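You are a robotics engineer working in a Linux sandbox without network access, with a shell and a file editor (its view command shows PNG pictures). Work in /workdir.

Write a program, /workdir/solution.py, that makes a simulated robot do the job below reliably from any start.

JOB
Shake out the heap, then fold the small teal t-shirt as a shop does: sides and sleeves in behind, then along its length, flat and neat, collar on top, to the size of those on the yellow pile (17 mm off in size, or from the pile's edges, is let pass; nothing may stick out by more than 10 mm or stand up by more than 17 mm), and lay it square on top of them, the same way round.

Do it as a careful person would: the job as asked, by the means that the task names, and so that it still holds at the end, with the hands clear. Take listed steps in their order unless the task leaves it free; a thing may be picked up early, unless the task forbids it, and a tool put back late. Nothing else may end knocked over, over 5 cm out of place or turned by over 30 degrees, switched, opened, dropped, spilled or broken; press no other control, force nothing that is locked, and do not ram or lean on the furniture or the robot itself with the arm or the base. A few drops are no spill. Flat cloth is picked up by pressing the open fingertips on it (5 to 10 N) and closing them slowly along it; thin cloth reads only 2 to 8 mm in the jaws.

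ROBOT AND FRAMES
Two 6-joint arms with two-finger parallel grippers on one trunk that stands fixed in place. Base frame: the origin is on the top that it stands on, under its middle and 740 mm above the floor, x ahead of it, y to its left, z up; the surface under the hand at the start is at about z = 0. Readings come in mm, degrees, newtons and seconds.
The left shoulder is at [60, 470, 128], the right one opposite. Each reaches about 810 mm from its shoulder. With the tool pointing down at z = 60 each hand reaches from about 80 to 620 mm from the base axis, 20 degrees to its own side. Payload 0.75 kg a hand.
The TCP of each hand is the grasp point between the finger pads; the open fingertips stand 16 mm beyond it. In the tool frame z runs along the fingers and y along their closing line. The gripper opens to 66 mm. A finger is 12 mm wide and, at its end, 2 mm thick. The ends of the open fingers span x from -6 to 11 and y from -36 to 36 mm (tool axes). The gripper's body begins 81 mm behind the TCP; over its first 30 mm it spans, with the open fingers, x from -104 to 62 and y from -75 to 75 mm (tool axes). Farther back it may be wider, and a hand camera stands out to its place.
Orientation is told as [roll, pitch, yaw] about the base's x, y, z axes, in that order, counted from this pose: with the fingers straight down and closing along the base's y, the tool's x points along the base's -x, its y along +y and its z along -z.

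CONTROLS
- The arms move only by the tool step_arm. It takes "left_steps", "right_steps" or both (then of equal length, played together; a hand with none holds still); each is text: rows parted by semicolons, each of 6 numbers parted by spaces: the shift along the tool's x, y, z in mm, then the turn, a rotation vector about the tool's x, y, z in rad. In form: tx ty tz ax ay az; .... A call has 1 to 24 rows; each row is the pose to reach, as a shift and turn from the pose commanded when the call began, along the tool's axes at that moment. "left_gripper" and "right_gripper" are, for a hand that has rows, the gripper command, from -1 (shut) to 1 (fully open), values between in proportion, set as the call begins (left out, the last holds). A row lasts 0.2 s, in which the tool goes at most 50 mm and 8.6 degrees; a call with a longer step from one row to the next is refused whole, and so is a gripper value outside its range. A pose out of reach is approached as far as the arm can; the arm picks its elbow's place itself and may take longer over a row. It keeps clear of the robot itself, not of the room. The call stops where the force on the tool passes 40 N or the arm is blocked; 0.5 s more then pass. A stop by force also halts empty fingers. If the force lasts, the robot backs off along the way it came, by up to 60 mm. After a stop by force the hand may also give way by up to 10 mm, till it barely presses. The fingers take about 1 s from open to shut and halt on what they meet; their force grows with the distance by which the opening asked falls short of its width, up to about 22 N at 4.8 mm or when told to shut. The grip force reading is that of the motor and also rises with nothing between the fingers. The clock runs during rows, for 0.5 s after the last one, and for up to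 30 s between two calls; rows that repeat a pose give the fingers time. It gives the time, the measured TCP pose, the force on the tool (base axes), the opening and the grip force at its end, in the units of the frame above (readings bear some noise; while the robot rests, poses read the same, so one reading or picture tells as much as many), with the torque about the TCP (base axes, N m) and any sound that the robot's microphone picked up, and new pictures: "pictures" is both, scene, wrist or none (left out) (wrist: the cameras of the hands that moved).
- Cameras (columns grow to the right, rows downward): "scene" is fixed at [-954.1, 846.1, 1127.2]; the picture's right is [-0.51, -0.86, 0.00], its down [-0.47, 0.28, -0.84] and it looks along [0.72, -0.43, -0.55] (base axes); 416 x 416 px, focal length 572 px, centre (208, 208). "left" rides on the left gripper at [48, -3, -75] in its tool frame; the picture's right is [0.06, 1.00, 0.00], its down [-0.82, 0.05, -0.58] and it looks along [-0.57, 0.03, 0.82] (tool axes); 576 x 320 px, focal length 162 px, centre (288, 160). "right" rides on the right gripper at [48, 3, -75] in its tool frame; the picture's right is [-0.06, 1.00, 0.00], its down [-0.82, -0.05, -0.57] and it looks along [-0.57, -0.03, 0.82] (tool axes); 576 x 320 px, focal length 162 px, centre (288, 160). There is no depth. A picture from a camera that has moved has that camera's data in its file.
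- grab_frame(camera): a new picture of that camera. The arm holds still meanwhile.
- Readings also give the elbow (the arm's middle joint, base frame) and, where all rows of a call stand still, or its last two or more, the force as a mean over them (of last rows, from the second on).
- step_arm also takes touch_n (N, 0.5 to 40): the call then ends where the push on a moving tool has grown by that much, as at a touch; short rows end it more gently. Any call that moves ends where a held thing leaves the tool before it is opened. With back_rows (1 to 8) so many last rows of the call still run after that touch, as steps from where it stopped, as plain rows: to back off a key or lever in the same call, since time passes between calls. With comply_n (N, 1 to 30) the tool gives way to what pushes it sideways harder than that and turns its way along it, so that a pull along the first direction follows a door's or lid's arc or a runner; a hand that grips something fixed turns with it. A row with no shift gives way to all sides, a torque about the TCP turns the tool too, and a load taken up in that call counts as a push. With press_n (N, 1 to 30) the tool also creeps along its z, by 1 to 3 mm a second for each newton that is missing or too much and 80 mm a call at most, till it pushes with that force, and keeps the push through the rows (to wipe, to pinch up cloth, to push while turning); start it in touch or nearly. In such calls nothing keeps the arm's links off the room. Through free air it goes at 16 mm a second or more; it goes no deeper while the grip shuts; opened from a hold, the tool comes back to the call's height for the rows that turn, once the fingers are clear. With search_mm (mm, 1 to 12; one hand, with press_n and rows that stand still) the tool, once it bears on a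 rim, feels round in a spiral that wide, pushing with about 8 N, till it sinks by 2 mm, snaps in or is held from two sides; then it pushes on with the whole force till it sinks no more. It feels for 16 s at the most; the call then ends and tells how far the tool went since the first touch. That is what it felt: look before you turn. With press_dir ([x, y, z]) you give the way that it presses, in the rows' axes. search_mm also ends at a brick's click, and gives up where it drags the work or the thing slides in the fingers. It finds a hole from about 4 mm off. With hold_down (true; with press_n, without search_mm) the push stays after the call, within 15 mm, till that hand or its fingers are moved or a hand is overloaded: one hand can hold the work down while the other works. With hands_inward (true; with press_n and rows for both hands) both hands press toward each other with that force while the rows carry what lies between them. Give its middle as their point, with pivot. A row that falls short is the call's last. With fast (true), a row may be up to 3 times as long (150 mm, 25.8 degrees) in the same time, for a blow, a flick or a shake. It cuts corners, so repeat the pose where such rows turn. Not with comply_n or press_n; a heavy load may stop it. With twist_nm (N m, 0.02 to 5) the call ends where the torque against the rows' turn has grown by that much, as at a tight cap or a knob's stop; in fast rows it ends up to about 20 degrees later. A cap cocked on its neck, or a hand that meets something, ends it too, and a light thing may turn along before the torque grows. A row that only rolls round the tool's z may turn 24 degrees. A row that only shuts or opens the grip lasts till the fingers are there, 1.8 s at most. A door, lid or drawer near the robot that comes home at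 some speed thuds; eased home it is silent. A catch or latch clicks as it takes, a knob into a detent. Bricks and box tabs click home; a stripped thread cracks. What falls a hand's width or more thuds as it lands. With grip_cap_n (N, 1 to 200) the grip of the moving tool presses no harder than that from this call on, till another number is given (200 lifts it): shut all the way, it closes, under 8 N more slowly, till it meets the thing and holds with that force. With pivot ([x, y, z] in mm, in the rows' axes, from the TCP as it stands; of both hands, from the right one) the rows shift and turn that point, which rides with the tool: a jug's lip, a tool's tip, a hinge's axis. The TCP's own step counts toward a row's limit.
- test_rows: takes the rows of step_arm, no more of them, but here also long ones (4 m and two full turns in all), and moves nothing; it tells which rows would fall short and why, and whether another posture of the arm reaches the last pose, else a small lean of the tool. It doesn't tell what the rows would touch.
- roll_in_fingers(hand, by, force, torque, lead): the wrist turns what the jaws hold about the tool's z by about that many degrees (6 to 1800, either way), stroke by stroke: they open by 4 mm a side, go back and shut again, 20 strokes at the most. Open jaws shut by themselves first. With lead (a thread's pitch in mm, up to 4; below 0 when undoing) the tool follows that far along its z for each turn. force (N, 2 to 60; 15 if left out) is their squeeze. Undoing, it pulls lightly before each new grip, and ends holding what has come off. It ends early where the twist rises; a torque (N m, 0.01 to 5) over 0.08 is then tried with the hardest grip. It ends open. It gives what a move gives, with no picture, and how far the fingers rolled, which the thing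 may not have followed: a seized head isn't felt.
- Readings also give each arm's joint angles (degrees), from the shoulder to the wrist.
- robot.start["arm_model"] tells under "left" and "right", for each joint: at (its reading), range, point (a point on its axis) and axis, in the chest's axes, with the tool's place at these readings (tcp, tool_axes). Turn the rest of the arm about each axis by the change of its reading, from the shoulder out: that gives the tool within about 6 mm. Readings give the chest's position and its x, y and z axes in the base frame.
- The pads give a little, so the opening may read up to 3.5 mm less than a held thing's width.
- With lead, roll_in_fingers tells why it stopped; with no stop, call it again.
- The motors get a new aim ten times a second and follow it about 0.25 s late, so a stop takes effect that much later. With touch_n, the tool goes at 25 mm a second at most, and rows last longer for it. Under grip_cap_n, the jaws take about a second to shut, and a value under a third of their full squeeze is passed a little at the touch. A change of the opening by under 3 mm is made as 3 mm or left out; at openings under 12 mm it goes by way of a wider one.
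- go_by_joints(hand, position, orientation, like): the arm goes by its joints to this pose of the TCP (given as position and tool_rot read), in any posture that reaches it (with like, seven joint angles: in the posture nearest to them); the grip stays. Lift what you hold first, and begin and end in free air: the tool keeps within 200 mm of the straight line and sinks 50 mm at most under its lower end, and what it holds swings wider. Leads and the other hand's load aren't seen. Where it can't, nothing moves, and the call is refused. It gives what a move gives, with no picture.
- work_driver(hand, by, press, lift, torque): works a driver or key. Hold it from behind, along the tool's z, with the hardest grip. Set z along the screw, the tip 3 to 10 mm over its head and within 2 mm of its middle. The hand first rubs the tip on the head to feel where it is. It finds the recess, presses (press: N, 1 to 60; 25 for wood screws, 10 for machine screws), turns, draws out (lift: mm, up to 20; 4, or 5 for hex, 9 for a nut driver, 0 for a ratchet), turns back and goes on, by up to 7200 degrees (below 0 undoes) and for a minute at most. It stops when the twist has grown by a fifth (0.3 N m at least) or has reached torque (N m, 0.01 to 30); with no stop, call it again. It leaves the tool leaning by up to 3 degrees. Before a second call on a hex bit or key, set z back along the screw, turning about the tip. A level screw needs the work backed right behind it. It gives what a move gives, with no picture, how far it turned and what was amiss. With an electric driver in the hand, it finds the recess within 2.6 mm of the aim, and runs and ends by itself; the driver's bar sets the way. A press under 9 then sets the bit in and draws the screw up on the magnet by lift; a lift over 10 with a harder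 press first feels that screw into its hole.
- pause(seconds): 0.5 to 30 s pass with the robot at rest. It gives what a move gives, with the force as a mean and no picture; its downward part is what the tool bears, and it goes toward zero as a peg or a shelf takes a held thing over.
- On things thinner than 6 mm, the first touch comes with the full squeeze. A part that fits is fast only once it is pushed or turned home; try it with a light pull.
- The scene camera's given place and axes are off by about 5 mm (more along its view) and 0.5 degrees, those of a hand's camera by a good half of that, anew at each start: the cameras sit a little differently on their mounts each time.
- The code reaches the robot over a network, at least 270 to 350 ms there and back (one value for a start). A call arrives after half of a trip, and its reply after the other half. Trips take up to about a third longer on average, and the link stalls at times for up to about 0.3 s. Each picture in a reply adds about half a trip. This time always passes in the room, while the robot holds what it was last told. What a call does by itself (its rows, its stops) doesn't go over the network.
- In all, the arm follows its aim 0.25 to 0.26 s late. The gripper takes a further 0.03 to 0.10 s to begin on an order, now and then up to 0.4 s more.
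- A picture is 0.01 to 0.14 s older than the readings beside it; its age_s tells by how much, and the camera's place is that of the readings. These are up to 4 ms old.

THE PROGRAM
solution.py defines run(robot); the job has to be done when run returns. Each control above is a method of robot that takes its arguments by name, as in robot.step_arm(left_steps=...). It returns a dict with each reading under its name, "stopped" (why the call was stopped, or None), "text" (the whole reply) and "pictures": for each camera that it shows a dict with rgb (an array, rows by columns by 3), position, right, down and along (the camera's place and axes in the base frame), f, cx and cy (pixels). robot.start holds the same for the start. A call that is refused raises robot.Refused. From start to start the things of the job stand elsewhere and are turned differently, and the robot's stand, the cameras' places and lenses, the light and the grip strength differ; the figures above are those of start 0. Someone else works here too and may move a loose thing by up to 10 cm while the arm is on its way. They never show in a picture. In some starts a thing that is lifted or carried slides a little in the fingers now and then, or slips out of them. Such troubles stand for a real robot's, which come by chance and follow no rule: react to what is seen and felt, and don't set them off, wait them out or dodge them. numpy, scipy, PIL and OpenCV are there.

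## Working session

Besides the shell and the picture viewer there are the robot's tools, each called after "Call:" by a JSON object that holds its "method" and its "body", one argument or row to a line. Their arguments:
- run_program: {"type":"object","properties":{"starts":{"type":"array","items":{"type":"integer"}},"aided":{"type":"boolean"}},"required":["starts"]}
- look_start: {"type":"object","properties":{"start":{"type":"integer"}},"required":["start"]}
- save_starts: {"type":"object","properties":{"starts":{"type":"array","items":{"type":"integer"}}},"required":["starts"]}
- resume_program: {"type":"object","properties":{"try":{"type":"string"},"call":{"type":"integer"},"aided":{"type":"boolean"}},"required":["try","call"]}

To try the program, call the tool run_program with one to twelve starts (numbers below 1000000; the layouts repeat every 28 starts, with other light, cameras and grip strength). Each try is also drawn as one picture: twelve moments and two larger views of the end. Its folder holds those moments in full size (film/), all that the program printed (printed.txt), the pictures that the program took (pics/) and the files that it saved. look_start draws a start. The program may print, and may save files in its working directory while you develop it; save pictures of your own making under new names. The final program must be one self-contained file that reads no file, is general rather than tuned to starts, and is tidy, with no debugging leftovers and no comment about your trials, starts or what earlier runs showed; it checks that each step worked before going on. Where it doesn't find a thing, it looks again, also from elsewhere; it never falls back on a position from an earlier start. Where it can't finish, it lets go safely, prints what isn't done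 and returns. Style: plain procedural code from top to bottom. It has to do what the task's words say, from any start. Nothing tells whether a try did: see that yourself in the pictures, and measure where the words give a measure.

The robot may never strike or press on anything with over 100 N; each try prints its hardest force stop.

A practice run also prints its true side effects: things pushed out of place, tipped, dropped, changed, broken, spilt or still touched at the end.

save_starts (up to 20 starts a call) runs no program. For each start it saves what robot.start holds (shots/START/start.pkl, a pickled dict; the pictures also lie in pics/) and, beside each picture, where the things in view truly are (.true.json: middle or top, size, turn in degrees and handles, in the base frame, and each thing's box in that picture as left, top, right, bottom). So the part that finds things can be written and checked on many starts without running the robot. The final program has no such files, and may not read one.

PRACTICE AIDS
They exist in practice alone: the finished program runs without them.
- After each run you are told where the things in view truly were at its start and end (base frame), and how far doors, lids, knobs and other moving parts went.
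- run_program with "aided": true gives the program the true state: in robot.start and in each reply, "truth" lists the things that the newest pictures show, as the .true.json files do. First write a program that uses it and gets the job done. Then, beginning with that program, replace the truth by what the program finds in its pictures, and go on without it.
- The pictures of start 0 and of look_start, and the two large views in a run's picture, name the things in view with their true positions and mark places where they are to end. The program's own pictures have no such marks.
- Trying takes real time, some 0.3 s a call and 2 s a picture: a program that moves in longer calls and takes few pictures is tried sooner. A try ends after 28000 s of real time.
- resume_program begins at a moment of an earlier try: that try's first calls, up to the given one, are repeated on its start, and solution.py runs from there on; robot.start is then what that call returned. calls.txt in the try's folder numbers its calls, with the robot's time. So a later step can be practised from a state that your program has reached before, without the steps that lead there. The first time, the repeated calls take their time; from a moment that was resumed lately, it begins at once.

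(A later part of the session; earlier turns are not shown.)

View /workdir/v/a.png

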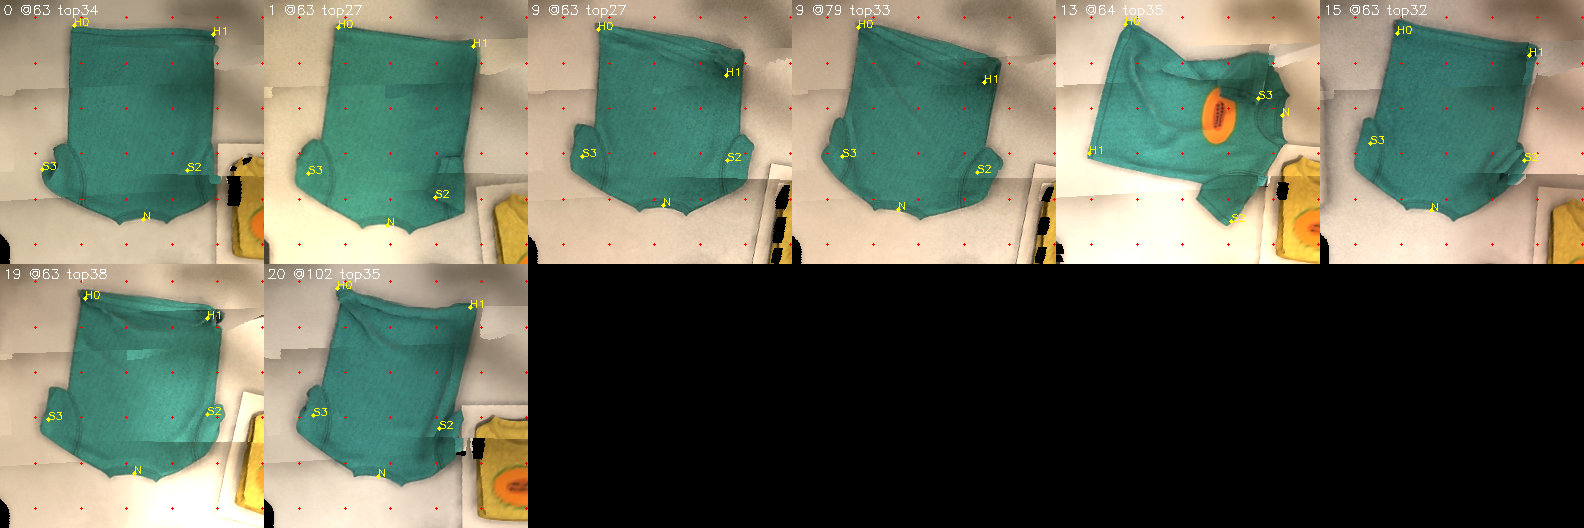

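```bash
cd /workdir; ls; ls src dev; wc -l src/*
```

```text
__pycache__
dev
mk.sh
pics
runs
shots
solution.py
src
start0
v
dev:
aft2.py
after.py
base.py
bm.py
cal.py
cal0.py
cal2.py
cal_0.pkl
cal_1.pkl
cal_2.pkl
cal_3.pkl
cal_4.pkl
cal_6.pkl
calchk.py
calfull.pkl
dryA.py
dryall.sh
e1.py
e2.py
e3.py
e4.py
ev.py
fake.py
lag.py
lib.py
mont.py
mos.py
piles.npy
pinches.py
seq.py
sights.pkl
t1.py
t2.py
t3.py
tr.sh
vw.py
x1.py
x2.py
x3.py
x4.py
x5.py
x6.py
x7.py
x8.py
xlib.py

src:
a_core.py
b_see.py
c_hands.py
d_survey.py
e_spread.py
f_fold.py
z_dev.py
  255 src/a_core.py
  234 src/b_see.py
  200 src/c_hands.py
  173 src/d_survey.py
  141 src/e_spread.py
  112 src/f_fold.py
   67 src/z_dev.py
 1182 total
```

```bash
cd /workdir; cat src/a_core.py src/c_hands.py
```

```text
"""Shake out a heaped t-shirt, fold it as a shop does and lay it on the pile.

Lengths are mm, angles are degrees. A hand's pose is six numbers: x, y, z of the fingertips, how far
the fingers lean away from the shoulder, how far they lean to the left, and the roll about them.
"""
import cv2
import numpy as np
from scipy.ndimage import map_coordinates
from scipy.optimize import least_squares

HANDS = ("left", "right")
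SHOULDER = {"left": np.array([60.0, 470.0, 128.0]), "right": np.array([60.0, -470.0, 128.0])}
UPPER_ARM, FOREARM, WRIST_TO_TCP, TCP_TO_TIP = 306.0, 300.0, 199.7, 16.0
DOWN = np.diag([-1.0, 1.0, -1.0])
X, Y, Z = np.eye(3)

STATE = {}


class Unfinished(Exception):
    """A step of the job could not be done."""


# ---------------------------------------------------------------- geometry

def unit(v):
    v = np.asarray(v, float)
    return v / (np.linalg.norm(v, axis=-1, keepdims=True) + 1e-9)


def turn(vector):
    """Rotation matrix of a rotation vector in degrees."""
    return cv2.Rodrigues(np.radians(np.asarray(vector, float)))[0]


def rotation_vector(matrix):
    return np.degrees(cv2.Rodrigues(matrix)[0].ravel())


def heading(v):
    return float(np.degrees(np.arctan2(v[1], v[0])))


def toward(angle):
    return np.array([np.cos(np.radians(angle)), np.sin(np.radians(angle))])


def wrap(angle, period=360.0):
    return (angle + period / 2) % period - period / 2


def placed(points, place):
    """Points of a flat thing's own frame in the base frame; place is x, y, heading."""
    return np.asarray(points, float) @ turn(Z * place[2])[:2, :2].T + place[:2]


def local(points, place):
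    return (np.asarray(points, float) - place[:2]) @ turn(Z * place[2])[:2, :2]


def raised(points, z):
    points = np.asarray(points, float)
    return np.concatenate([points, np.full(points.shape[:-1] + (1,), float(z))], -1)


def box(length, width):
    return np.array([[1, 1], [1, -1], [-1, -1], [-1, 1]]) * [length / 2, width / 2]


# ---------------------------------------------------------------- the arms

def frame(hand, pose):
    """TCP and tool axes of a pose."""
    azimuth = heading(pose[:2] - SHOULDER[hand][:2])
    axes = turn(Z * azimuth) @ turn(-Y * pose[3]) @ turn(X * pose[4]) @ DOWN @ turn(Z * pose[5])
    return pose[:3] - TCP_TO_TIP * axes[:, 2], axes


def pose_for(hand, tip, fingers, closing, roll_near=0.0, period=180.0):
    """The pose whose fingers point along one direction and close along another."""
    tip = np.asarray(tip, float)
    d = turn(-Z * heading(tip[:2] - SHOULDER[hand][:2])) @ unit(fingers)
    pose = np.r_[tip, np.degrees(np.arctan2(d[0], -d[2])), np.degrees(np.arcsin(d[1])), 0.0]
    axes = frame(hand, pose)[1]
    roll = np.degrees(np.arctan2(-closing @ axes[:, 0], closing @ axes[:, 1]))
    pose[5] = roll_near + wrap(roll - roll_near, period)
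    return pose


def joints(hand, tcp, axes):
    """A point and the axis of each joint, and the bend of the wrist."""
    shoulder = SHOULDER[hand]
    wrist = tcp - WRIST_TO_TCP * axes[:, 2]
    span = np.linalg.norm(wrist - shoulder)
    out = unit(wrist - shoulder)
    side = unit(np.cross(Z, out))
    cos = np.clip((UPPER_ARM ** 2 + span ** 2 - FOREARM ** 2) / (2 * UPPER_ARM * span), -1, 1)
    elbow = shoulder + UPPER_ARM * (cos * out + np.sqrt(1 - cos ** 2) * np.cross(out, side))
    forearm = unit(wrist - elbow)
    pitch = np.cross(forearm, axes[:, 2])
    pitch = unit(pitch * np.sign(pitch @ side) + 0.01 * side)
    bend = np.degrees(np.arccos(np.clip(forearm @ axes[:, 2], -1, 1)))
    return [(shoulder, Z), (shoulder, side), (elbow, side), (wrist, forearm), (wrist, pitch), (tcp, axes[:, 2])], bend


def reachable(hand, pose):
    chain, bend = joints(hand, *frame(hand, pose))
    wrist = chain[3][0] - SHOULDER[hand]
    in_front = wrist[:2] @ unit(pose[:2] - SHOULDER[hand][:2]) > 70
    return in_front and 180 < np.linalg.norm(wrist) < 580 and bend < 122 and chain[2][0][1] > -530


def eased(hand, tip, closing, fingers, roll_near, period):
    """The pose nearest to the one asked that the arm reaches with ease by leaning the fingers, or None."""
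    tip = np.asarray(tip, float)
    side = unit(np.cross(Z, tip - SHOULDER[hand]))
    closing = side if closing is None else np.r_[closing, 0.0][:3]
    for lean in sorted(range(-39, 101, 3), key=abs):
        pose = pose_for(hand, tip, turn(-side * lean) @ unit(fingers), closing, roll_near, period)
        if reachable(hand, pose):
            return pose
    return None


def easy_pose(hand, tip, closing=None, fingers=-Z, roll_near=0.0, period=180.0):
    pose = eased(hand, tip, closing, fingers, roll_near, period)
    if pose is None:
        raise Unfinished("a place lies out of the %s hand's reach" % hand)
    return pose


def shifted(hand, pose, by):
    """A pose moved elsewhere, turned as little as may be."""
    axes = frame(hand, pose)[1]
    return easy_pose(hand, pose[:3] + by, axes[:, 1], axes[:, 2], pose[5])


def joint_error(chain, offsets):
    """Rotation and shift from where the motors read the hand to where it is."""
    spin, shift = np.eye(3), np.zeros(3)
    for (point, axis), angle in zip(chain, offsets):
        step = turn(axis * angle)
        shift = shift + spin @ (point - step @ point)
        spin = spin @ step
    return spin, shift


def reading(hand, reply):
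    roll, pitch, yaw = reply[hand + "_tool_rot"]
    return np.array(reply[hand + "_position"], float), turn(Z * yaw) @ turn(Y * pitch) @ turn(X * roll) @ DOWN


def where(hand):
    """The pose that a hand has got to."""
    tcp, axes = reading(hand, STATE["reply"])
    spin, shift = joint_error(joints(hand, tcp, axes)[0], STATE["offsets"][hand])
    tcp, axes = spin @ tcp + shift, spin @ axes
    return pose_for(hand, tcp + TCP_TO_TIP * axes[:, 2], axes[:, 2], axes[:, 1], STATE["pose"][hand][5], 360.0)


def command_for(hand, pose):
    """What the motors must read for a pose. A nearly straight wrist is kept in the arm's plane."""
    goal, goal_axes = frame(hand, pose)
    share = np.clip((joints(hand, goal, goal_axes)[1] - 15) / 15, 0, 1)
    tcp, axes = goal, goal_axes
    for _ in range(3):
        spin, shift = joint_error(joints(hand, tcp, axes)[0], STATE["offsets"][hand])
        tip = spin.T @ (pose[:3] - shift)
        plain = frame(hand, np.r_[tip, pose[3:]])[1]
        axes = turn(share * rotation_vector(spin.T @ goal_axes @ plain.T)) @ plain
        tcp = tip - TCP_TO_TIP * axes[:, 2]
    return tcp, axes


def resync(hand):
    STATE["command"][hand] = reading(hand, STATE["reply"])
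    STATE["pose"][hand] = where(hand)


def row_text(hand, commands):
    tcp, axes = STATE["command"][hand]
    rows = [np.r_[axes.T @ (p - tcp), np.radians(rotation_vector(axes.T @ r))] for p, r in commands]
    return ";".join(" ".join("%.5f" % v for v in row) for row in rows)


def plan(routes, step=45.0, swivel=7.5):
    """Cut the hands' routes into rows; the hands pass their waypoints together."""
    now = {hand: STATE["pose"][hand] for hand in routes}
    last = {hand: STATE["command"][hand] for hand in routes}
    rows = {hand: [] for hand in routes}
    for i in range(max(len(route) for route in routes.values())):
        goal = {hand: np.array(route[min(i, len(route) - 1)], float) for hand, route in routes.items()}
        count = 1
        while True:
            part, excess = {}, 0.0
            for hand in routes:
                poses = np.linspace(now[hand], goal[hand], count + 1)[1:]
                part[hand] = [(pose, command_for(hand, pose)) for pose in poses]
                chain = [last[hand]] + [command for _, command in part[hand]]
                for (p, r), (q, s) in zip(chain, chain[1:]):
                    excess = max(excess, np.linalg.norm(q - p) / step, np.linalg.norm(rotation_vector(r.T @ s)) / swivel)
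            if excess <= 1:
                break
            if count > 150:
                raise Unfinished("no smooth way for the hand")
            count = max(count + 1, int(count * min(excess, 8)))
        for hand in routes:
            rows[hand] += part[hand]
            last[hand] = part[hand][-1][1]
        now = goal
    return rows


def move(routes, grip=None, step=45.0, swivel=7.5, rest=0, **options):
    """Take each hand through its waypoints. Tells whether the whole way was gone."""
    routes = {hand: np.atleast_2d(np.array(route, float)) for hand, route in routes.items()}
    rows = plan(routes, step, swivel)
    rows = {hand: part + [part[-1]] * rest for hand, part in rows.items()}
    count = len(next(iter(rows.values())))
    for first in range(0, count, 24):
        arguments = dict(options)
        if first + 24 < count:
            arguments.pop("pictures", None)
        for hand, part in rows.items():
            arguments[hand + "_steps"] = row_text(hand, [command for _, command in part[first:first + 24]])
            if grip is not None and first == 0:
                arguments[hand + "_gripper"] = grip
        reply = STATE["reply"] = STATE["robot"].step_arm(**arguments)
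        cut_short = bool(reply["stopped"]) or any("out of reach" in key for key in reply)
        for hand, part in rows.items():
            pose, (tcp, axes) = part[first:first + 24][-1]
            crept = ((reading(hand, reply)[0] - tcp) @ axes[:, 2] + 3) * axes[:, 2] * ("press_n" in options)
            STATE["pose"][hand], STATE["command"][hand] = pose + np.r_[crept, 0, 0, 0], (tcp + crept, axes)
            if cut_short:
                resync(hand)
        if cut_short:
            return False
    return True


def jaws(width):
    """Gripper command for an opening."""
    return width / 33.0 - 1.0


def stay(hands, **options):
    return move({hand: STATE["pose"][hand] for hand in hands}, **options)


def begin(robot):
    STATE.update(robot=robot, reply=robot.start, command={}, pose={hand: np.zeros(6) for hand in HANDS},
                 offsets={hand: np.zeros(6) for hand in HANDS}, mount={hand: np.zeros(6) for hand in HANDS})
    for hand in HANDS:
        resync(hand)


# ---------------------------------------------------------------- handling cloth

PARK = {"left": [330, 400, 280, 0, 0, 0], "right": [330, -300, 280, 0, 0, 0]}
OWN_SIDE = {"left": 1, "right": -1}
HAND_BALLS = np.array([[0, 52, -95, 25], [0, -52, -95, 25], [-80, 0, -105, 28], [45, 0, -90, 22],
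                       [0, 25, -45, 20], [0, -25, -45, 20]])
MAST_BALLS = np.vstack([np.linspace([0, 0, 100, 18], [-160, 0, 570, 18], 16), [[0, 0, 20, 50], [0, 0, 60, 38]]])


class Setback(Exception):
    """A step went wrong in a way that a fresh try may mend."""


def balls(hand, pose):
    """An arm as balls: x, y, z, radius."""
    tcp, axes = frame(hand, pose)
    chain = joints(hand, tcp, axes)[0]
    links = np.vstack([np.linspace(chain[2][0], chain[3][0], 8), np.linspace(chain[3][0], tcp - 100 * axes[:, 2], 4)])
    return np.vstack([np.c_[links, np.full(12, 36)], np.c_[tcp + HAND_BALLS[:, :3] @ axes.T, HAND_BALLS[:, 3]]])


def gap(a, b):
    return (np.linalg.norm(a[:, None, :3] - b[None, :, :3], axis=-1) - a[:, None, 3] - b[None, :, 3]).min()


def room_gap(arm):
    """How far an arm stays from the mast, the table, the pile and the basket."""
    over_pile = (np.abs(local(arm[:, :2], STATE["pile"])) < PILE_SIZE / 2 + arm[:, 3:]).all(1)
    over_basket = local(arm[:, :2], STATE["basket"])[:, 1] + arm[:, 3] > -BASKET_SIZE[1] / 2 - 15
    ground = np.where(over_basket, BASKET_TOP, np.where(over_pile, PILE_TOP, 0.0))
    return min(gap(arm, MAST_BALLS) - 15, (arm[:, 2] - arm[:, 3] - ground).min())


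def pinch_choices(hand, grip, scoop, slack):
    """Poses that can pinch at a grip, each with its cost and its balls, the best first.

    The finger outside the cloth's edge should be the lower one, so that it gets all layers.
    """
    swing = [heading(grip.get(key, grip["point"]) - SHOULDER[hand][:2]) for key in ("point", "end")]
    choices, spin = [], grip.get("spin", 0) + swing[0] - swing[1]
    for swivel in np.unique([0, -slack, slack, -slack / 2, slack / 2]):
        inward = np.r_[toward(heading(grip["inward"]) + swivel), 0]
        for sense in grip.get("senses", (1, -1)):
            for lean in range(-45, 46, 9):
                for cant in scoop + np.array([0, 8, -6, 16, 24, -14]):
                    fingers = turn(inward * lean) @ turn(np.cross(inward, Z) * cant) @ -Z
                    pose = pose_for(hand, np.r_[grip["point"] - 10 * inward[:2], 0], fingers, sense * inward, 0.0, 360.0)
                    rolls = np.abs([pose[5], pose[5] - spin])
                    if rolls.max() < 155 and reachable(hand, pose) and joints(hand, *frame(hand, pose))[1] > 24:
                        arm = balls(hand, pose)
                        cost = abs(swivel) / 10 + abs(lean) / 18 + abs(cant - scoop) / 8 + 5 * (cant < -2) + rolls.mean() / 100
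                        if room_gap(arm) > 8:
                            choices.append((cost, pose, arm))
    return sorted(choices, key=lambda choice: choice[0])


def pinch_poses(grips, scoop=6, slack=15):
    """Poses for the grips of one or two hands that keep them apart, or None."""
    choices = [pinch_choices(hand, grip, scoop, slack)[:80] for hand, grip in grips.items()]
    if len(choices) == 1:
        teams = [(choice,) for choice in choices[0]]
    else:
        teams = sorted(((a, b) for a in choices[0] for b in choices[1]), key=lambda team: team[0][0] + team[1][0])
    for team in teams:
        if len(team) == 1 or gap(team[0][2], team[1][2]) > 20:
            return {hand: choice[1] for hand, choice in zip(grips, team)}
    return None


def holding(hand):
    return 0.6 < STATE["reply"][hand + "_opening"] < 15


def go(routes, **options):
    """A move through free air."""
    if not move(routes, **options):
        raise Setback("a hand was stopped on its way")


def carry(routes, **options):
    """A move with cloth in the hands."""
    if not (move(routes, **options) and all(holding(hand) for hand in routes)):
        raise Setback("the cloth slipped from a hand")


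def pinch(options, width=36, scoop=6, slack=15):
    """Press on the cloth and shut the fingers, at the first set of grips that the hands can get at.

    A grip is the point where the fingers are to meet and the way from the cloth's edge inward.
    The inner finger stays where it is while the outer one sweeps the edge up to it.
    """
    for grips in options:
        poses = pinch_poses(grips, scoop, slack)
        if poses:
            break
    else:
        raise Setback("the hands cannot get at the cloth")
    sweeps = {}
    for hand, grip in grips.items():
        closing = frame(hand, poses[hand])[1][:, 1] * width / 2
        sweeps[hand] = np.r_[closing[:2] * np.sign(closing[:2] @ grip["inward"]), -abs(closing[2]), 0, 0, 0]
        poses[hand] = np.r_[grip["point"], 0, poses[hand][3:]] - sweeps[hand]
    idle = {hand: PARK[hand] for hand in HANDS if hand not in grips and not holding(hand)}
    go({hand: shifted(hand, pose, Z * 130) for hand, pose in poses.items()} | idle, grip=jaws(width))
    near = {hand: shifted(hand, pose, Z * 30) for hand, pose in poses.items()}
    move(near, step=30, rest=1)
    lag = {hand: np.clip(near[hand][:3] - where(hand)[:3], -25, 25) for hand in poses}
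    move({hand: pose + np.r_[lag[hand] + 8 * Z, 0, 0, 0] for hand, pose in poses.items()}, step=20, rest=1)
    for _ in range(4):
        before = [where(hand)[2] for hand in poses]
        stay(poses, press_n=7, rest=2)
        if max(np.subtract(before, [where(hand)[2] for hand in poses])) < 5:
            break
    move({hand: STATE["pose"][hand] + sweeps[hand] for hand in poses}, grip=-1, press_n=7, step=7, rest=3)
    if not all(holding(hand) for hand in poses):
        raise Setback("the fingers caught no cloth")
    return grips


def settle(goals):
    """Make up for the lag of the soft joints, so that the hands come to rest where they should."""
    for _ in range(2):
        errors = {hand: goal[:3] - where(hand)[:3] for hand, goal in goals.items()}
        if np.abs(list(errors.values())).max() > 3:
            carry({hand: STATE["pose"][hand] + np.r_[np.clip(0.8 * error, -10, 10), 0, 0, 0] for hand, error in errors.items()}, rest=1)


def let_go(ways):
    """Open the fingers a little, and draw each hand off its way and up."""
    stay(ways, grip=jaws(24), rest=1)
    go({hand: [shifted(hand, STATE["pose"][hand], np.r_[way, rise]) for rise in (18, 130)] for hand, way in ways.items()})


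def pair_poses(station, width, spreads, back):
    """Poses of two hands side by side that lean apart and back, and how clear they keep."""
    facing, poses = toward(station[3]), {}
    for (hand, side), spread in zip(OWN_SIDE.items(), spreads):
        outward = side * toward(station[3] + 90)
        fingers = np.r_[-np.tan(np.radians(spread)) * outward - np.tan(np.radians(back)) * facing, -1]
        poses[hand] = eased(hand, np.r_[station[:2] + outward * width / 2, station[2]], side * facing, fingers,
                            side * 20 - station[3], 360.0)
        if poses[hand] is None:
            return None, -1.0
    arms = [balls(hand, pose) for hand, pose in poses.items()]
    return poses, min(gap(*arms), gap(np.vstack(arms), MAST_BALLS) - 10)


def pair(stations, width):
    """Routes for two hands side by side; a station is x, y, z of their middle and the way they face."""
    best, routes = 0.0, None
    for left, right, back in sorted(np.ndindex(8, 4, 4), key=lambda leans: np.linalg.norm(np.multiply(leans, [1, 1, 2]))):
        poses, least = [], np.inf
        for station in np.array(stations, float):
            found, clearance = pair_poses(station, width, (8 * left, 8 * right), 12 * back)
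            poses, least = poses + [found], min(least, clearance)
            if least <= best:
                break
        if least > best:
            best, routes = least, {hand: [pose[hand] for pose in poses] for hand in HANDS}
        if best > 20:
            break
    if routes is None:
        raise Unfinished("the hands cannot carry the shirt there together")
    return routes


def shake(routes):
    """Jerk the hands up and down between two poses each, and end at the first."""
    carry({hand: route[0] for hand, route in routes.items()})
    carry({hand: [low, low, high, high] * 3 for hand, (high, low) in routes.items()}, fast=True, step=100, swivel=22, rest=2)


def pair_grips(points, inward):
    """Grips for two hands side by side, the left at the first point."""
    ahead = np.sign(toward(heading(points[0] - points[1]) - 90) @ inward)
    return {hand: {"point": point, "inward": inward, "senses": [OWN_SIDE[hand] * ahead]} for hand, point in zip(HANDS, points)}


def held_at():
    """The middle between the hands, and how far apart they are."""
    left, right = (where(hand)[:2] for hand in HANDS)
    return (left + right) / 2, np.linalg.norm(left - right)


def put_down():
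    """Lower whatever the hands still hold to the free part of the table, let go and draw back."""
    held = [hand for hand in HANDS if holding(hand)]
    for hand in HANDS:
        if hand not in held:
            move({hand: STATE["pose"][hand]}, grip=jaws(30))
            move({hand: [shifted(hand, STATE["pose"][hand], Z * max(0, 160 - STATE["pose"][hand][2])), PARK[hand]]})
    if len(held) == 2:
        move(pair([(330, 110, max(where("left")[2], 200), 0), (400, 110, 35, 0)], held_at()[1]))
    elif held:
        hand, height = held[0], max(where(held[0])[2], 200)
        move({hand: [easy_pose(hand, [330, 100, z], roll_near=STATE["pose"][hand][5]) for z in (height, 50)]})
    if held:
        stay(held, grip=jaws(30), rest=1)
        move({hand: shifted(hand, STATE["pose"][hand], Z * 150) for hand in held})
```

```bash
cd /workdir; cat src/b_see.py src/d_survey.py
```

```text
# ---------------------------------------------------------------- pictures

PILE_SIZE, PILE_TOP = np.array([229.0, 189.0]), 50.0
BOARD_SIZE, BOARD_TOP = np.array([280.0, 240.0]), 8.0
BASKET_SIZE, BASKET_TOP = np.array([300.0, 146.0]), 90.0
FINGER_CORNERS = np.array([[9.2, -33.5, 16.0], [9.2, 33.5, 16.0]])


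def colours(rgb):
    """Masks of the teal cloth, its orange print, the yellow pile and the black robot."""
    r, g, b = cv2.GaussianBlur(rgb.astype(np.float32), (0, 0), 0.8).transpose(2, 0, 1)
    teal = (g - r) / (g + r + 20) > 0.06
    warm = (r - b) / (r + 20) > 0.55
    orange = warm & (g < 0.58 * r)
    return {"teal": teal, "orange": orange, "yellow": warm & ~orange, "dark": ~teal & (np.maximum(r, g) < 50)}


def view_of(hand, reply):
    picture = reply["pictures"][hand]
    tcp, axes = reading(hand, reply)
    view = dict(picture, hand=hand, tcp=tcp, axes=axes, chain=joints(hand, tcp, axes)[0], **colours(picture["rgb"]))
    view["eye"], view["sight"] = camera_place(view, STATE["offsets"][hand], STATE["mount"][hand])
    return view


def camera_place(view, offsets, mount):
    spin, shift = joint_error(view["chain"], offsets)
    sight = turn(view["axes"] @ mount[:3]) @ np.stack([view["right"], view["down"], view["along"]], 1)
    return spin @ (view["position"] + view["axes"] @ mount[3:]) + shift, spin @ sight


def project(view, points, place=None):
    """Pixel columns and rows of points; those behind the camera land far outside."""
    eye, sight = place or (view["eye"], view["sight"])
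    d = (points - eye) @ sight
    pixels = view["f"] * d[..., :2] / np.maximum(d[..., 2:], 1.0) + [view["cx"] - 0.5, view["cy"] - 0.5]
    return np.where(d[..., 2:] > 10, np.clip(pixels, -999, 9999), -999.0)


def sample(image, pixels, outside=0.0):
    """An image's values at a table of pixels."""
    return cv2.remap(image.astype(np.float32), pixels.astype(np.float32), None, cv2.INTER_LINEAR,
                     borderMode=cv2.BORDER_CONSTANT, borderValue=outside)


def grown(mask, size):
    return cv2.dilate(mask.astype(np.uint8), np.ones((size, size), np.uint8)) > 0


def grid(low, high, cell):
    """Table of x, y points; rows run along x."""
    return np.stack(np.meshgrid(np.arange(low[0], high[0], cell), np.arange(low[1], high[1], cell), indexing="ij"), -1)


def drawn(polygon, points):
    """Mask of a polygon on a grid."""
    cell = points[1, 0, 0] - points[0, 0, 0]
    mask = np.zeros(points.shape[:2], np.uint8)
    corners = np.round((np.asarray(polygon) - points[0, 0])[:, ::-1] / cell * 16).astype(np.int32)
    return cv2.fillPoly(mask, [corners], 1, shift=4).astype(np.float32)


def rough_pile(views):
    """Place of the pile from its colours; the print lies away from the collar."""
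    points, patch = grid((-200, -600), (600, 300), 6.0), grid((-168, -168), (169, 169), 6.0)
    body, emblem = 0.0, 0.0
    for view in views:
        pixels = project(view, raised(points, PILE_TOP - 5))
        pile = view["yellow"] | view["orange"]
        body = body + sample(np.where(pile, 1.0, np.where(view["dark"], 0.0, -0.7)), pixels)
        emblem = emblem + sample(view["orange"], pixels)
    best, place = 0.0, None
    for angle in range(-180, 180, 4):
        here = np.array([0.0, 0.0, angle])
        score = (cv2.filter2D(body, -1, drawn(placed(box(*PILE_SIZE), here), patch))
                 + cv2.filter2D(emblem, -1, drawn(placed(box(90, 130) - [50, 0], here), patch)))
        if score.max() > best:
            best, place = score.max(), np.r_[points.reshape(-1, 2)[score.argmax()], angle]
    return place if best * 36 > 0.4 * PILE_SIZE.prod() else None


def find_basket(views):
    """Place of the basket, from its bright rim and the dark line at its foot."""
    points, patch = grid((60, 260), (680, 720), 3.0), grid((-180, -180), (181, 181), 3.0)
    bright, dark = 0.0, 0.0
    for view in views:
        fine, wide = (cv2.GaussianBlur(np.log(view["rgb"].astype(np.float32).mean(2) + 8), (0, 0), blur) for blur in (0.8, 3))
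        free = ~grown(view["dark"] | view["teal"], 11)
        ridges, edges = np.clip(fine - wide, -0.08, 0.08) * free, np.minimum(np.hypot(*np.gradient(fine)), 0.04) * free
        bright = bright + sample(ridges + edges / 2, project(view, raised(points, BASKET_TOP)))
        dark = dark - sample(ridges, project(view, raised(points, 0)))
    best, place = -np.inf, None
    for angle in range(-40, 41, 2):
        outer, inner, foot = (drawn(placed(shape, np.array([0.0, 0.0, angle])), patch) for shape in
                              (box(*BASKET_SIZE + 2), box(*BASKET_SIZE - 10), box(240, 6) - [0, BASKET_SIZE[1] / 2]))
        score = cv2.filter2D(bright, -1, outer - inner) + cv2.filter2D(dark, -1, foot)
        if score.max() > best:
            best, place = score.max(), np.r_[points.reshape(-1, 2)[score.argmax()], angle]
    return place


# ---------------------------------------------------------------- calibration

def finger_corners(views):
    """Pixels of the open fingers' tips, which stay dark in all pictures of a hand."""
    bright = np.percentile([view["rgb"].mean(2) for view in views], 70, axis=0)
    bright = cv2.resize(cv2.GaussianBlur(bright.astype(np.float32), (0, 0), 0.6), None, fx=4, fy=4)
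    corners = []
    for column, inward in ((232, 1), (343, -1)):
        window = bright[4 * 105:4 * 150, 4 * (column - 22):4 * (column + 22)]
        rows, columns = np.nonzero(window < np.mean(np.percentile(window, [3, 70])))
        i = np.argmax(0.6 * inward * columns - rows)
        corners.append([column - 22 + (columns[i] - 1.5) / 4, 105 + (rows[i] - 1.5) / 4])
    return np.array(corners)


def landmarks(room):
    """Points on the edges of the board and of the table: where, along what, toward the bright side."""
    front, left, back = room[5:8]
    board = raised(placed(box(*room[3:5]), room[:3]), BOARD_TOP)
    table = raised([[front, -560], [front, left], [back, left], [back, -560]], 0.0) @ turn(Z * room[8]).T
    edges = [(board[i - 1], board[i], 30) for i in range(4)] + [(table[i], table[i + 1], 60) for i in range(3)]
    points = np.vstack([a + (b - a) * np.linspace(0.05, 0.95, n)[:, None] for a, b, n in edges])
    along = np.vstack([np.tile(unit(b - a), (n, 1)) for a, b, n in edges])
    return points, along, np.cross(along, Z), np.repeat(np.arange(7), [n for _, _, n in edges])


def edge_strengths(view, points, along, inward, offsets):
    """How much brighter the picture gets across each edge point, at some pixel offsets."""
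    if "shade" not in view:
        view["shade"] = np.log(cv2.GaussianBlur(view["rgb"][..., 2].astype(np.float32), (0, 0), 0.7) + 8)
        view["busy"] = grown(view["teal"] | view["yellow"] | view["orange"] | view["dark"], 5)
    pixels = project(view, points)
    tangent = unit(project(view, points + along) - pixels)
    normal = tangent[:, ::-1] * [-1, 1]
    normal *= np.sign(((project(view, points + inward) - pixels) * normal).sum(1))[:, None]
    line = pixels[:, None] + offsets[None, :, None] * normal[:, None]
    strength = sum(sample(view["shade"], line + (normal + k * tangent)[:, None], np.nan)
                   - sample(view["shade"], line + (k * tangent - normal)[:, None], np.nan) for k in (-2, 0, 2)) / 3
    strength[(sample(view["busy"], line, 1.0) > 0) | np.isnan(strength)] = -1
    return pixels, normal, strength


def edge_matches(view, room, reach, edges):
    points, along, inward, edge = landmarks(room)
    offsets = np.arange(-reach, reach + 0.1, 0.5)
    pixels, normal, strength = edge_strengths(view, points, along, inward, offsets)
    peak = np.clip(strength.argmax(1), 1, len(offsets) - 2)
    before, top, after = (strength[np.arange(len(peak)), peak + k] for k in (-1, 0, 1))
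    good = (top > 0.04) & (top >= before) & (top >= after) & (np.minimum(before, after) > 0) & (edge < edges)
    good &= strength[:, len(offsets) // 2] > -1
    shift = offsets[peak] + 0.25 * (before - after) / np.minimum(before - 2 * top + after, -1e-6)
    return np.nonzero(good)[0], (pixels + shift[:, None] * normal)[good], normal[good]


def scan_table(views, room):
    """Put the table's edges where the pictures agree on them."""
    for k, values in ((5, np.arange(-260, 20, 5)), (6, np.arange(540, 760, 5)), (7, np.arange(620, 900, 5))):
        scores = []
        for value in values:
            room[k] = value
            points, along, inward, edge = landmarks(room)
            mine = edge == k - 1
            scores.append(sum(np.clip(edge_strengths(view, points[mine], along[mine], inward[mine],
                                                     np.arange(-2.0, 3))[2].max(1), 0, 0.2).sum() for view in views))
        room[k] = values[np.argmax(np.convolve(scores, [1, 2, 3, 2, 1], "same"))]


def on_plane(view, pixels, height, place=None):
    """Where the rays through some pixels meet a level plane."""
    eye, sight = place or (view["eye"], view["sight"])
    rays = raised((pixels - [view["cx"] - 0.5, view["cy"] - 0.5]) / view["f"], 1.0) @ sight.T
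    return (eye + rays * (height - eye[2]) / np.minimum(rays[:, 2:], -0.01))[:, :2]


def pile_rim(view, pile):
    """Some pixels on the rim of the yellow pile."""
    yellow = cv2.morphologyEx(view["yellow"].astype(np.uint8), cv2.MORPH_OPEN, np.ones((3, 3))) > 0
    pixels = np.argwhere(yellow & grown(~yellow & ~view["orange"], 3))[::6, ::-1]
    return pixels[np.linalg.norm(on_plane(view, pixels, 35) - pile[:2], axis=1) < 260]


def calibrate(views, pile):
    """Find the joints' offsets and the cameras' mounts that make all pictures agree. Tells whether they do.

    First the yellow cloth is brought within the pile's outline, then the edges are matched ever more closely.
    """
    tips = {hand: finger_corners([view for view in views if view["hand"] == hand]) for hand in HANDS}
    rims = [pile_rim(view, pile) for view in views]
    prior = np.r_[np.zeros(24), pile, BOARD_SIZE, -100, 625, 750, 0]
    spread = np.r_[np.tile([1.3, 0.8, 1.0, 2.5, 1.8, 2.5, 0.3, 0.3, 0.3, 3, 3, 3], 2), 40, 40, 8, 1, 1, 200, 200, 200, 0.3]
    value = prior.copy()

    def place_of(view, value):
        mine = value[12 * HANDS.index(view["hand"]):][:12]
        return camera_place(view, mine[:6], mine[6:])

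    def misfit(value, matches):
        if matches:
            points = landmarks(value[24:])[0]
            parts = [((project(view, points[index], place_of(view, value)) - pixels) * normal).sum(1)
                     for view, (index, pixels, normal) in zip(views, matches)]
        else:
            spots = np.vstack([on_plane(view, pixels, 35, place_of(view, value)) for view, pixels in zip(views, rims)])
            parts = [np.maximum(np.abs(local(spots, value[24:27])) - PILE_SIZE / 2 + 8, 0).ravel()]
        for k, hand in enumerate(HANDS):
            view = next(view for view in views if view["hand"] == hand)
            place = camera_place(view, np.zeros(6), value[12 * k + 6:12 * k + 12])
            parts.append((project(view, view["tcp"] + FINGER_CORNERS @ view["axes"].T, place) - tips[hand]).ravel())
        return np.concatenate(parts)

    for stage, reach in enumerate((90, 40, 14, 8, 14, 8, 5, 3, 2.5)):
        if stage == 4:
            scan_table(views, value[24:])
        matches = [edge_matches(view, value[24:], reach, 4 if stage < 4 else 7) for view in views if stage > 1]
        for _ in range(3):
            error = misfit(value, matches)
            slope = np.stack([(misfit(value + 1e-3 * spread * e, matches) - error) * 1e3 for e in np.eye(len(value))], 1)
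            weight = 1 / (1 + (5 * error / reach) ** 2) / np.clip(reach / 2, 1.5, 10) ** 2
            weight[-8:] = 2 / (1 + (error[-8:] / 4) ** 2)
            value -= spread * np.linalg.solve(slope.T @ (slope * weight[:, None]) + np.eye(len(value)),
                                              slope.T @ (weight * error) + (value - prior) / spread)
        for view in views:
            view["eye"], view["sight"] = place_of(view, value)
    owners = np.repeat([view["hand"] for view in views], [len(match[0]) for match in matches])
    if min(np.sum(np.abs(error[:-8][owners == hand]) < 1) for hand in HANDS) < 24 * len(views):
        for view in views:
            view["eye"], view["sight"] = place_of(view, prior)
        return False
    for k, hand in enumerate(HANDS):
        STATE["offsets"][hand], STATE["mount"][hand] = value[12 * k:12 * k + 6], value[12 * k + 6:12 * k + 12]
    say("room", value[24:])
    return True

# ---------------------------------------------------------------- looking at the table

HALF_SHIRT = np.array([[14, 0], [9, 38], [0, 52], [16, 78], [39, 131], [76, 212], [102, 243], [185, 198], [189, 158],
                       [437, 158], [437, 0]], float)
SHIRT_LENGTH, HALF_WIDTH = HALF_SHIRT[-2]
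CELL = 2.0
TABLE = grid((-40, -420), (680, 460), CELL)
CALIBRATION_POSES = {
    "left": [[230, 280, 354, 0, 0, 0], [333, 178, 334, 10, 0, 50], [252, 76, 285, 15, 0, 0],
             [404, 76, 245, 20, 0, 90], [334, 146, 315, 20, 0, 150], [284, -68, 187, 35, 0, 60]],
    "right": [[300, -250, 354, 0, 0, 0], [332, -198, 334, 10, 0, -50], [298, -302, 284, -10, 0, 0],
              [380, -330, 244, 0, 0, -90], [334, -247, 315, 20, 0, -150], [400, -400, 234, 0, 0, -60]]}
OPEN_FINGERS = np.array([[0, 126], [90, 132], [226, 109], [243, 117], [243, 142], [196, 262], [168, 304], [392, 304],
                         [368, 275], [331, 146], [335, 120], [345, 117], [478, 155], [576, 156], [576, 320], [0, 320]])


def look_from(routes, **options):
    go(routes, rest=2, pictures="wrist", **options)
    return [view_of(hand, STATE["reply"]) for hand in routes]


def learn_the_room():
    """Find the pile and the basket, and calibrate both arms on the edges of the pile's board and of the table."""
    views = []
    for shift in ([0, 0, 0], [-30, 20, 25], [30, 10, -15]):
        for poses in zip(*CALIBRATION_POSES.values()):
            views += look_from({hand: pose + np.r_[shift, 0, 0, 0] for hand, pose in zip(HANDS, poses)}, grip=1)
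        left, right = ([view for view in views if view["hand"] == hand] for hand in HANDS)
        pile = rough_pile(right)
        if pile is not None and calibrate(views, pile):
            STATE["pile"], STATE["basket"] = rough_pile(right), find_basket(left)
            return go({"left": easy_pose("left", [330, 230, 320], Y), "right": PARK["right"]})
    raise Unfinished("the yellow pile and its board were not found")


def shirt_pixels(view):
    """Masks of the shirt with its print, of the pile, and of the robot."""
    warm = view["yellow"] | view["orange"]
    count, labels = cv2.connectedComponents(warm.astype(np.uint8))
    yellow_share = np.bincount(labels.ravel(), view["yellow"].ravel(), count) / np.bincount(labels.ravel())
    pile = warm & (yellow_share[labels] > 0.4) & (np.bincount(labels.ravel())[labels] > 150)
    shirt = cv2.morphologyEx((view["teal"] | warm & ~pile).astype(np.uint8), cv2.MORPH_CLOSE, np.ones((3, 3))) > 0
    fingers = cv2.fillPoly(np.zeros(shirt.shape, np.uint8), [OPEN_FINGERS], 1)[:, ::OWN_SIDE[view["hand"]]] > 0
    return shirt, pile, fingers | grown(view["dark"], 7)


def largest(mask):
    count, labels = cv2.connectedComponents(cv2.morphologyEx(mask.astype(np.uint8), cv2.MORPH_OPEN, np.ones((3, 3))))
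    sizes = np.bincount(labels.ravel(), minlength=2)[1:]
    return labels == 1 + sizes.argmax()


def from_above(views, height=4.0):
    """The views joined into maps of the table; the nearest and steepest view counts most.

    The footprint is where all views see the shirt, which also holds for a tall heap.
    """
    points = raised(TABLE, height)
    weights, sums, footprint = 1e-12, 0.0, True
    for view in views:
        shirt, pile, robot = shirt_pixels(view)
        pixels, ray = project(view, points), points - view["eye"]
        visible = sample(robot, pixels, 1.0) < 0.01
        weight = visible * (300 * ray[..., 2] ** 2 / np.linalg.norm(ray, axis=-1) ** 3) ** 6
        here = np.stack([sample(mask, pixels) for mask in (shirt, pile, shirt & (view["orange"] | view["yellow"]))])
        weights, sums = weights + weight, sums + weight * here
        footprint = footprint & (~visible | (here[0] + here[1] > 0.1))
    shirt, pile, emblem = sums / weights > 0.5
    return {"shirt": largest(shirt), "footprint": largest(shirt & footprint), "pile": largest(pile), "print": emblem}


def area(mask):
    return mask.sum() * CELL ** 2


def survey(stations=(150, 320, 490), height=4.0):
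    """Look over the free part of the table with both hands."""
    views = []
    for x in sorted(stations, reverse=bool(STATE["pose"]["left"][0] > np.mean(stations))):
        views += look_from({"left": easy_pose("left", [x, 220, 300], Y), "right": easy_pose("right", [x, -40, 300], Y)}, grip=1)
    sight = from_above(views, height)
    if area(sight["shirt"]) < 5000:
        raise Unfinished("the teal shirt was not found")
    return sight


def end_of(shirt, direction):
    """The outermost bit of cloth in a direction, and the way it points."""
    points = TABLE[shirt]
    tip = points[np.argmax(points @ direction)]
    tip = points[np.linalg.norm(points - tip, axis=1) < 10].mean(0)
    outward = unit(tip - points[np.linalg.norm(points - tip, axis=1) < 45].mean(0))
    return tip + 3 * outward, outward


def rim(mask, place, axis, side, stations):
    """How far a mask reaches along one of a place's axes, to one side, at some stations on the other."""
    points = local(TABLE[mask], place)
    return side * np.array([np.max(side * points[np.abs(points[:, 1 - axis] - station) < 1.5, axis], initial=-999) + 0.5
                            for station in stations])


def fitted_line(stations, values):
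    """Slope, offset and unevenness of the line through most of some values."""
    first, second = np.triu_indices(len(stations), len(stations) // 3)
    slope = np.median((values[second] - values[first]) / (stations[second] - stations[first]))
    offset = np.median(values - slope * stations)
    return slope, offset, np.percentile(np.abs(values - slope * stations - offset), 90)


def outline():
    """Points all round the flat shirt in its own frame, whose x runs from the collar to the hem."""
    half = np.vstack([np.linspace(a, b, int(np.linalg.norm(b - a) / 6), endpoint=False) for a, b in zip(HALF_SHIRT, HALF_SHIRT[1:])])
    return np.vstack([half, half * [1, -1]])


def depth_in(mask):
    """A function that tells how far points lie inside a mask."""
    inside, outside = (cv2.distanceTransform(part.astype(np.uint8), cv2.DIST_L2, 5) for part in (mask, ~mask))
    depth = CELL * (inside - outside - mask + 0.5)
    return lambda points: map_coordinates(depth, (points - TABLE[0, 0]).T / CELL, order=1, cval=-99.0)


def fitted_outline(depth, points, place):
    """The place near a rough one where points lie best on a mask's edge, and how far each is off."""
    fit = least_squares(lambda place: depth(placed(points, place)), place, loss="cauchy", f_scale=3.0)
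    return fit.x, np.abs(fit.fun)


def find_shoulders(shirt):
    """The shirt's place as its collar and shoulders tell it; None unless they lie flat and free."""
    depth, points = depth_in(shirt), outline()
    points = points[points[:, 0] < 45]
    contours = cv2.findContours(shirt.astype(np.uint8), cv2.RETR_EXTERNAL, cv2.CHAIN_APPROX_NONE)[0]
    edge = TABLE[tuple(max(contours, key=len)[:, 0, ::-1].T)]
    places = []
    for k, right in enumerate(edge):
        onward = np.roll(edge, k * -1, 0)[::-1]
        left = onward[np.argmax(np.linalg.norm(onward - right, axis=1) > 2 * HALF_SHIRT[4, 1])]
        angle = heading(left - right) - 90
        places.append(np.r_[(left + right) / 2 - HALF_SHIRT[4, 0] * toward(angle), angle])
    place, errors = fitted_outline(depth, points, min(places, key=lambda place: np.mean(depth(placed(points, place)) ** 2)))
    say("shoulders", place, np.sqrt(np.mean(errors ** 2)))
    return place if np.sqrt(np.mean(errors ** 2)) < 3 else None


def grip_on(mask, place, point, outward, depth):
    """A grip on the cloth's edge near a point of a place's frame; outward is an angle in that frame."""
    spot = np.r_[placed(point, place), place[2] + outward]
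    return {"point": placed([np.median(rim(mask, spot, 0, 1, [-4, 0, 4])) - depth, 0], spot), "inward": -toward(spot[2])}


def fitted_box(mask, place):
    """Place, length and width of a nearly rectangular thing, from a rough place of it."""
    for _ in range(3):
        points = local(TABLE[mask], place)
        low, high = np.percentile(points, [15, 85], axis=0)
        along = np.arange(low[0], high[0], 4.0)
        slopes = [fitted_line(along, rim(mask, place, 1, side, along))[0] for side in (1, -1)]
        place = np.r_[placed((low + high) / 2, place), place[2] + np.degrees(np.mean(slopes))]
    half = (high - low) / 2
    ends = np.array([[side * np.percentile(side * rim(mask, place, axis, side, np.linspace(-1, 1, 31) * half[1 - axis]), 70)
                      for axis in (0, 1)] for side in (-1, 1)])
    return np.r_[placed(ends.mean(0), place), place[2]], ends[1] - ends[0]


def look_at_pile(height):
    """Maps from the right hand above the pile, true at some height."""
    views = []
    for x, y in ((-75, -30), (25, 30)):
        views += look_from({"right": easy_pose("right", np.r_[STATE["pile"][:2] + [x, y], 290], Y)}, grip=1)
    return from_above(views, height)
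```

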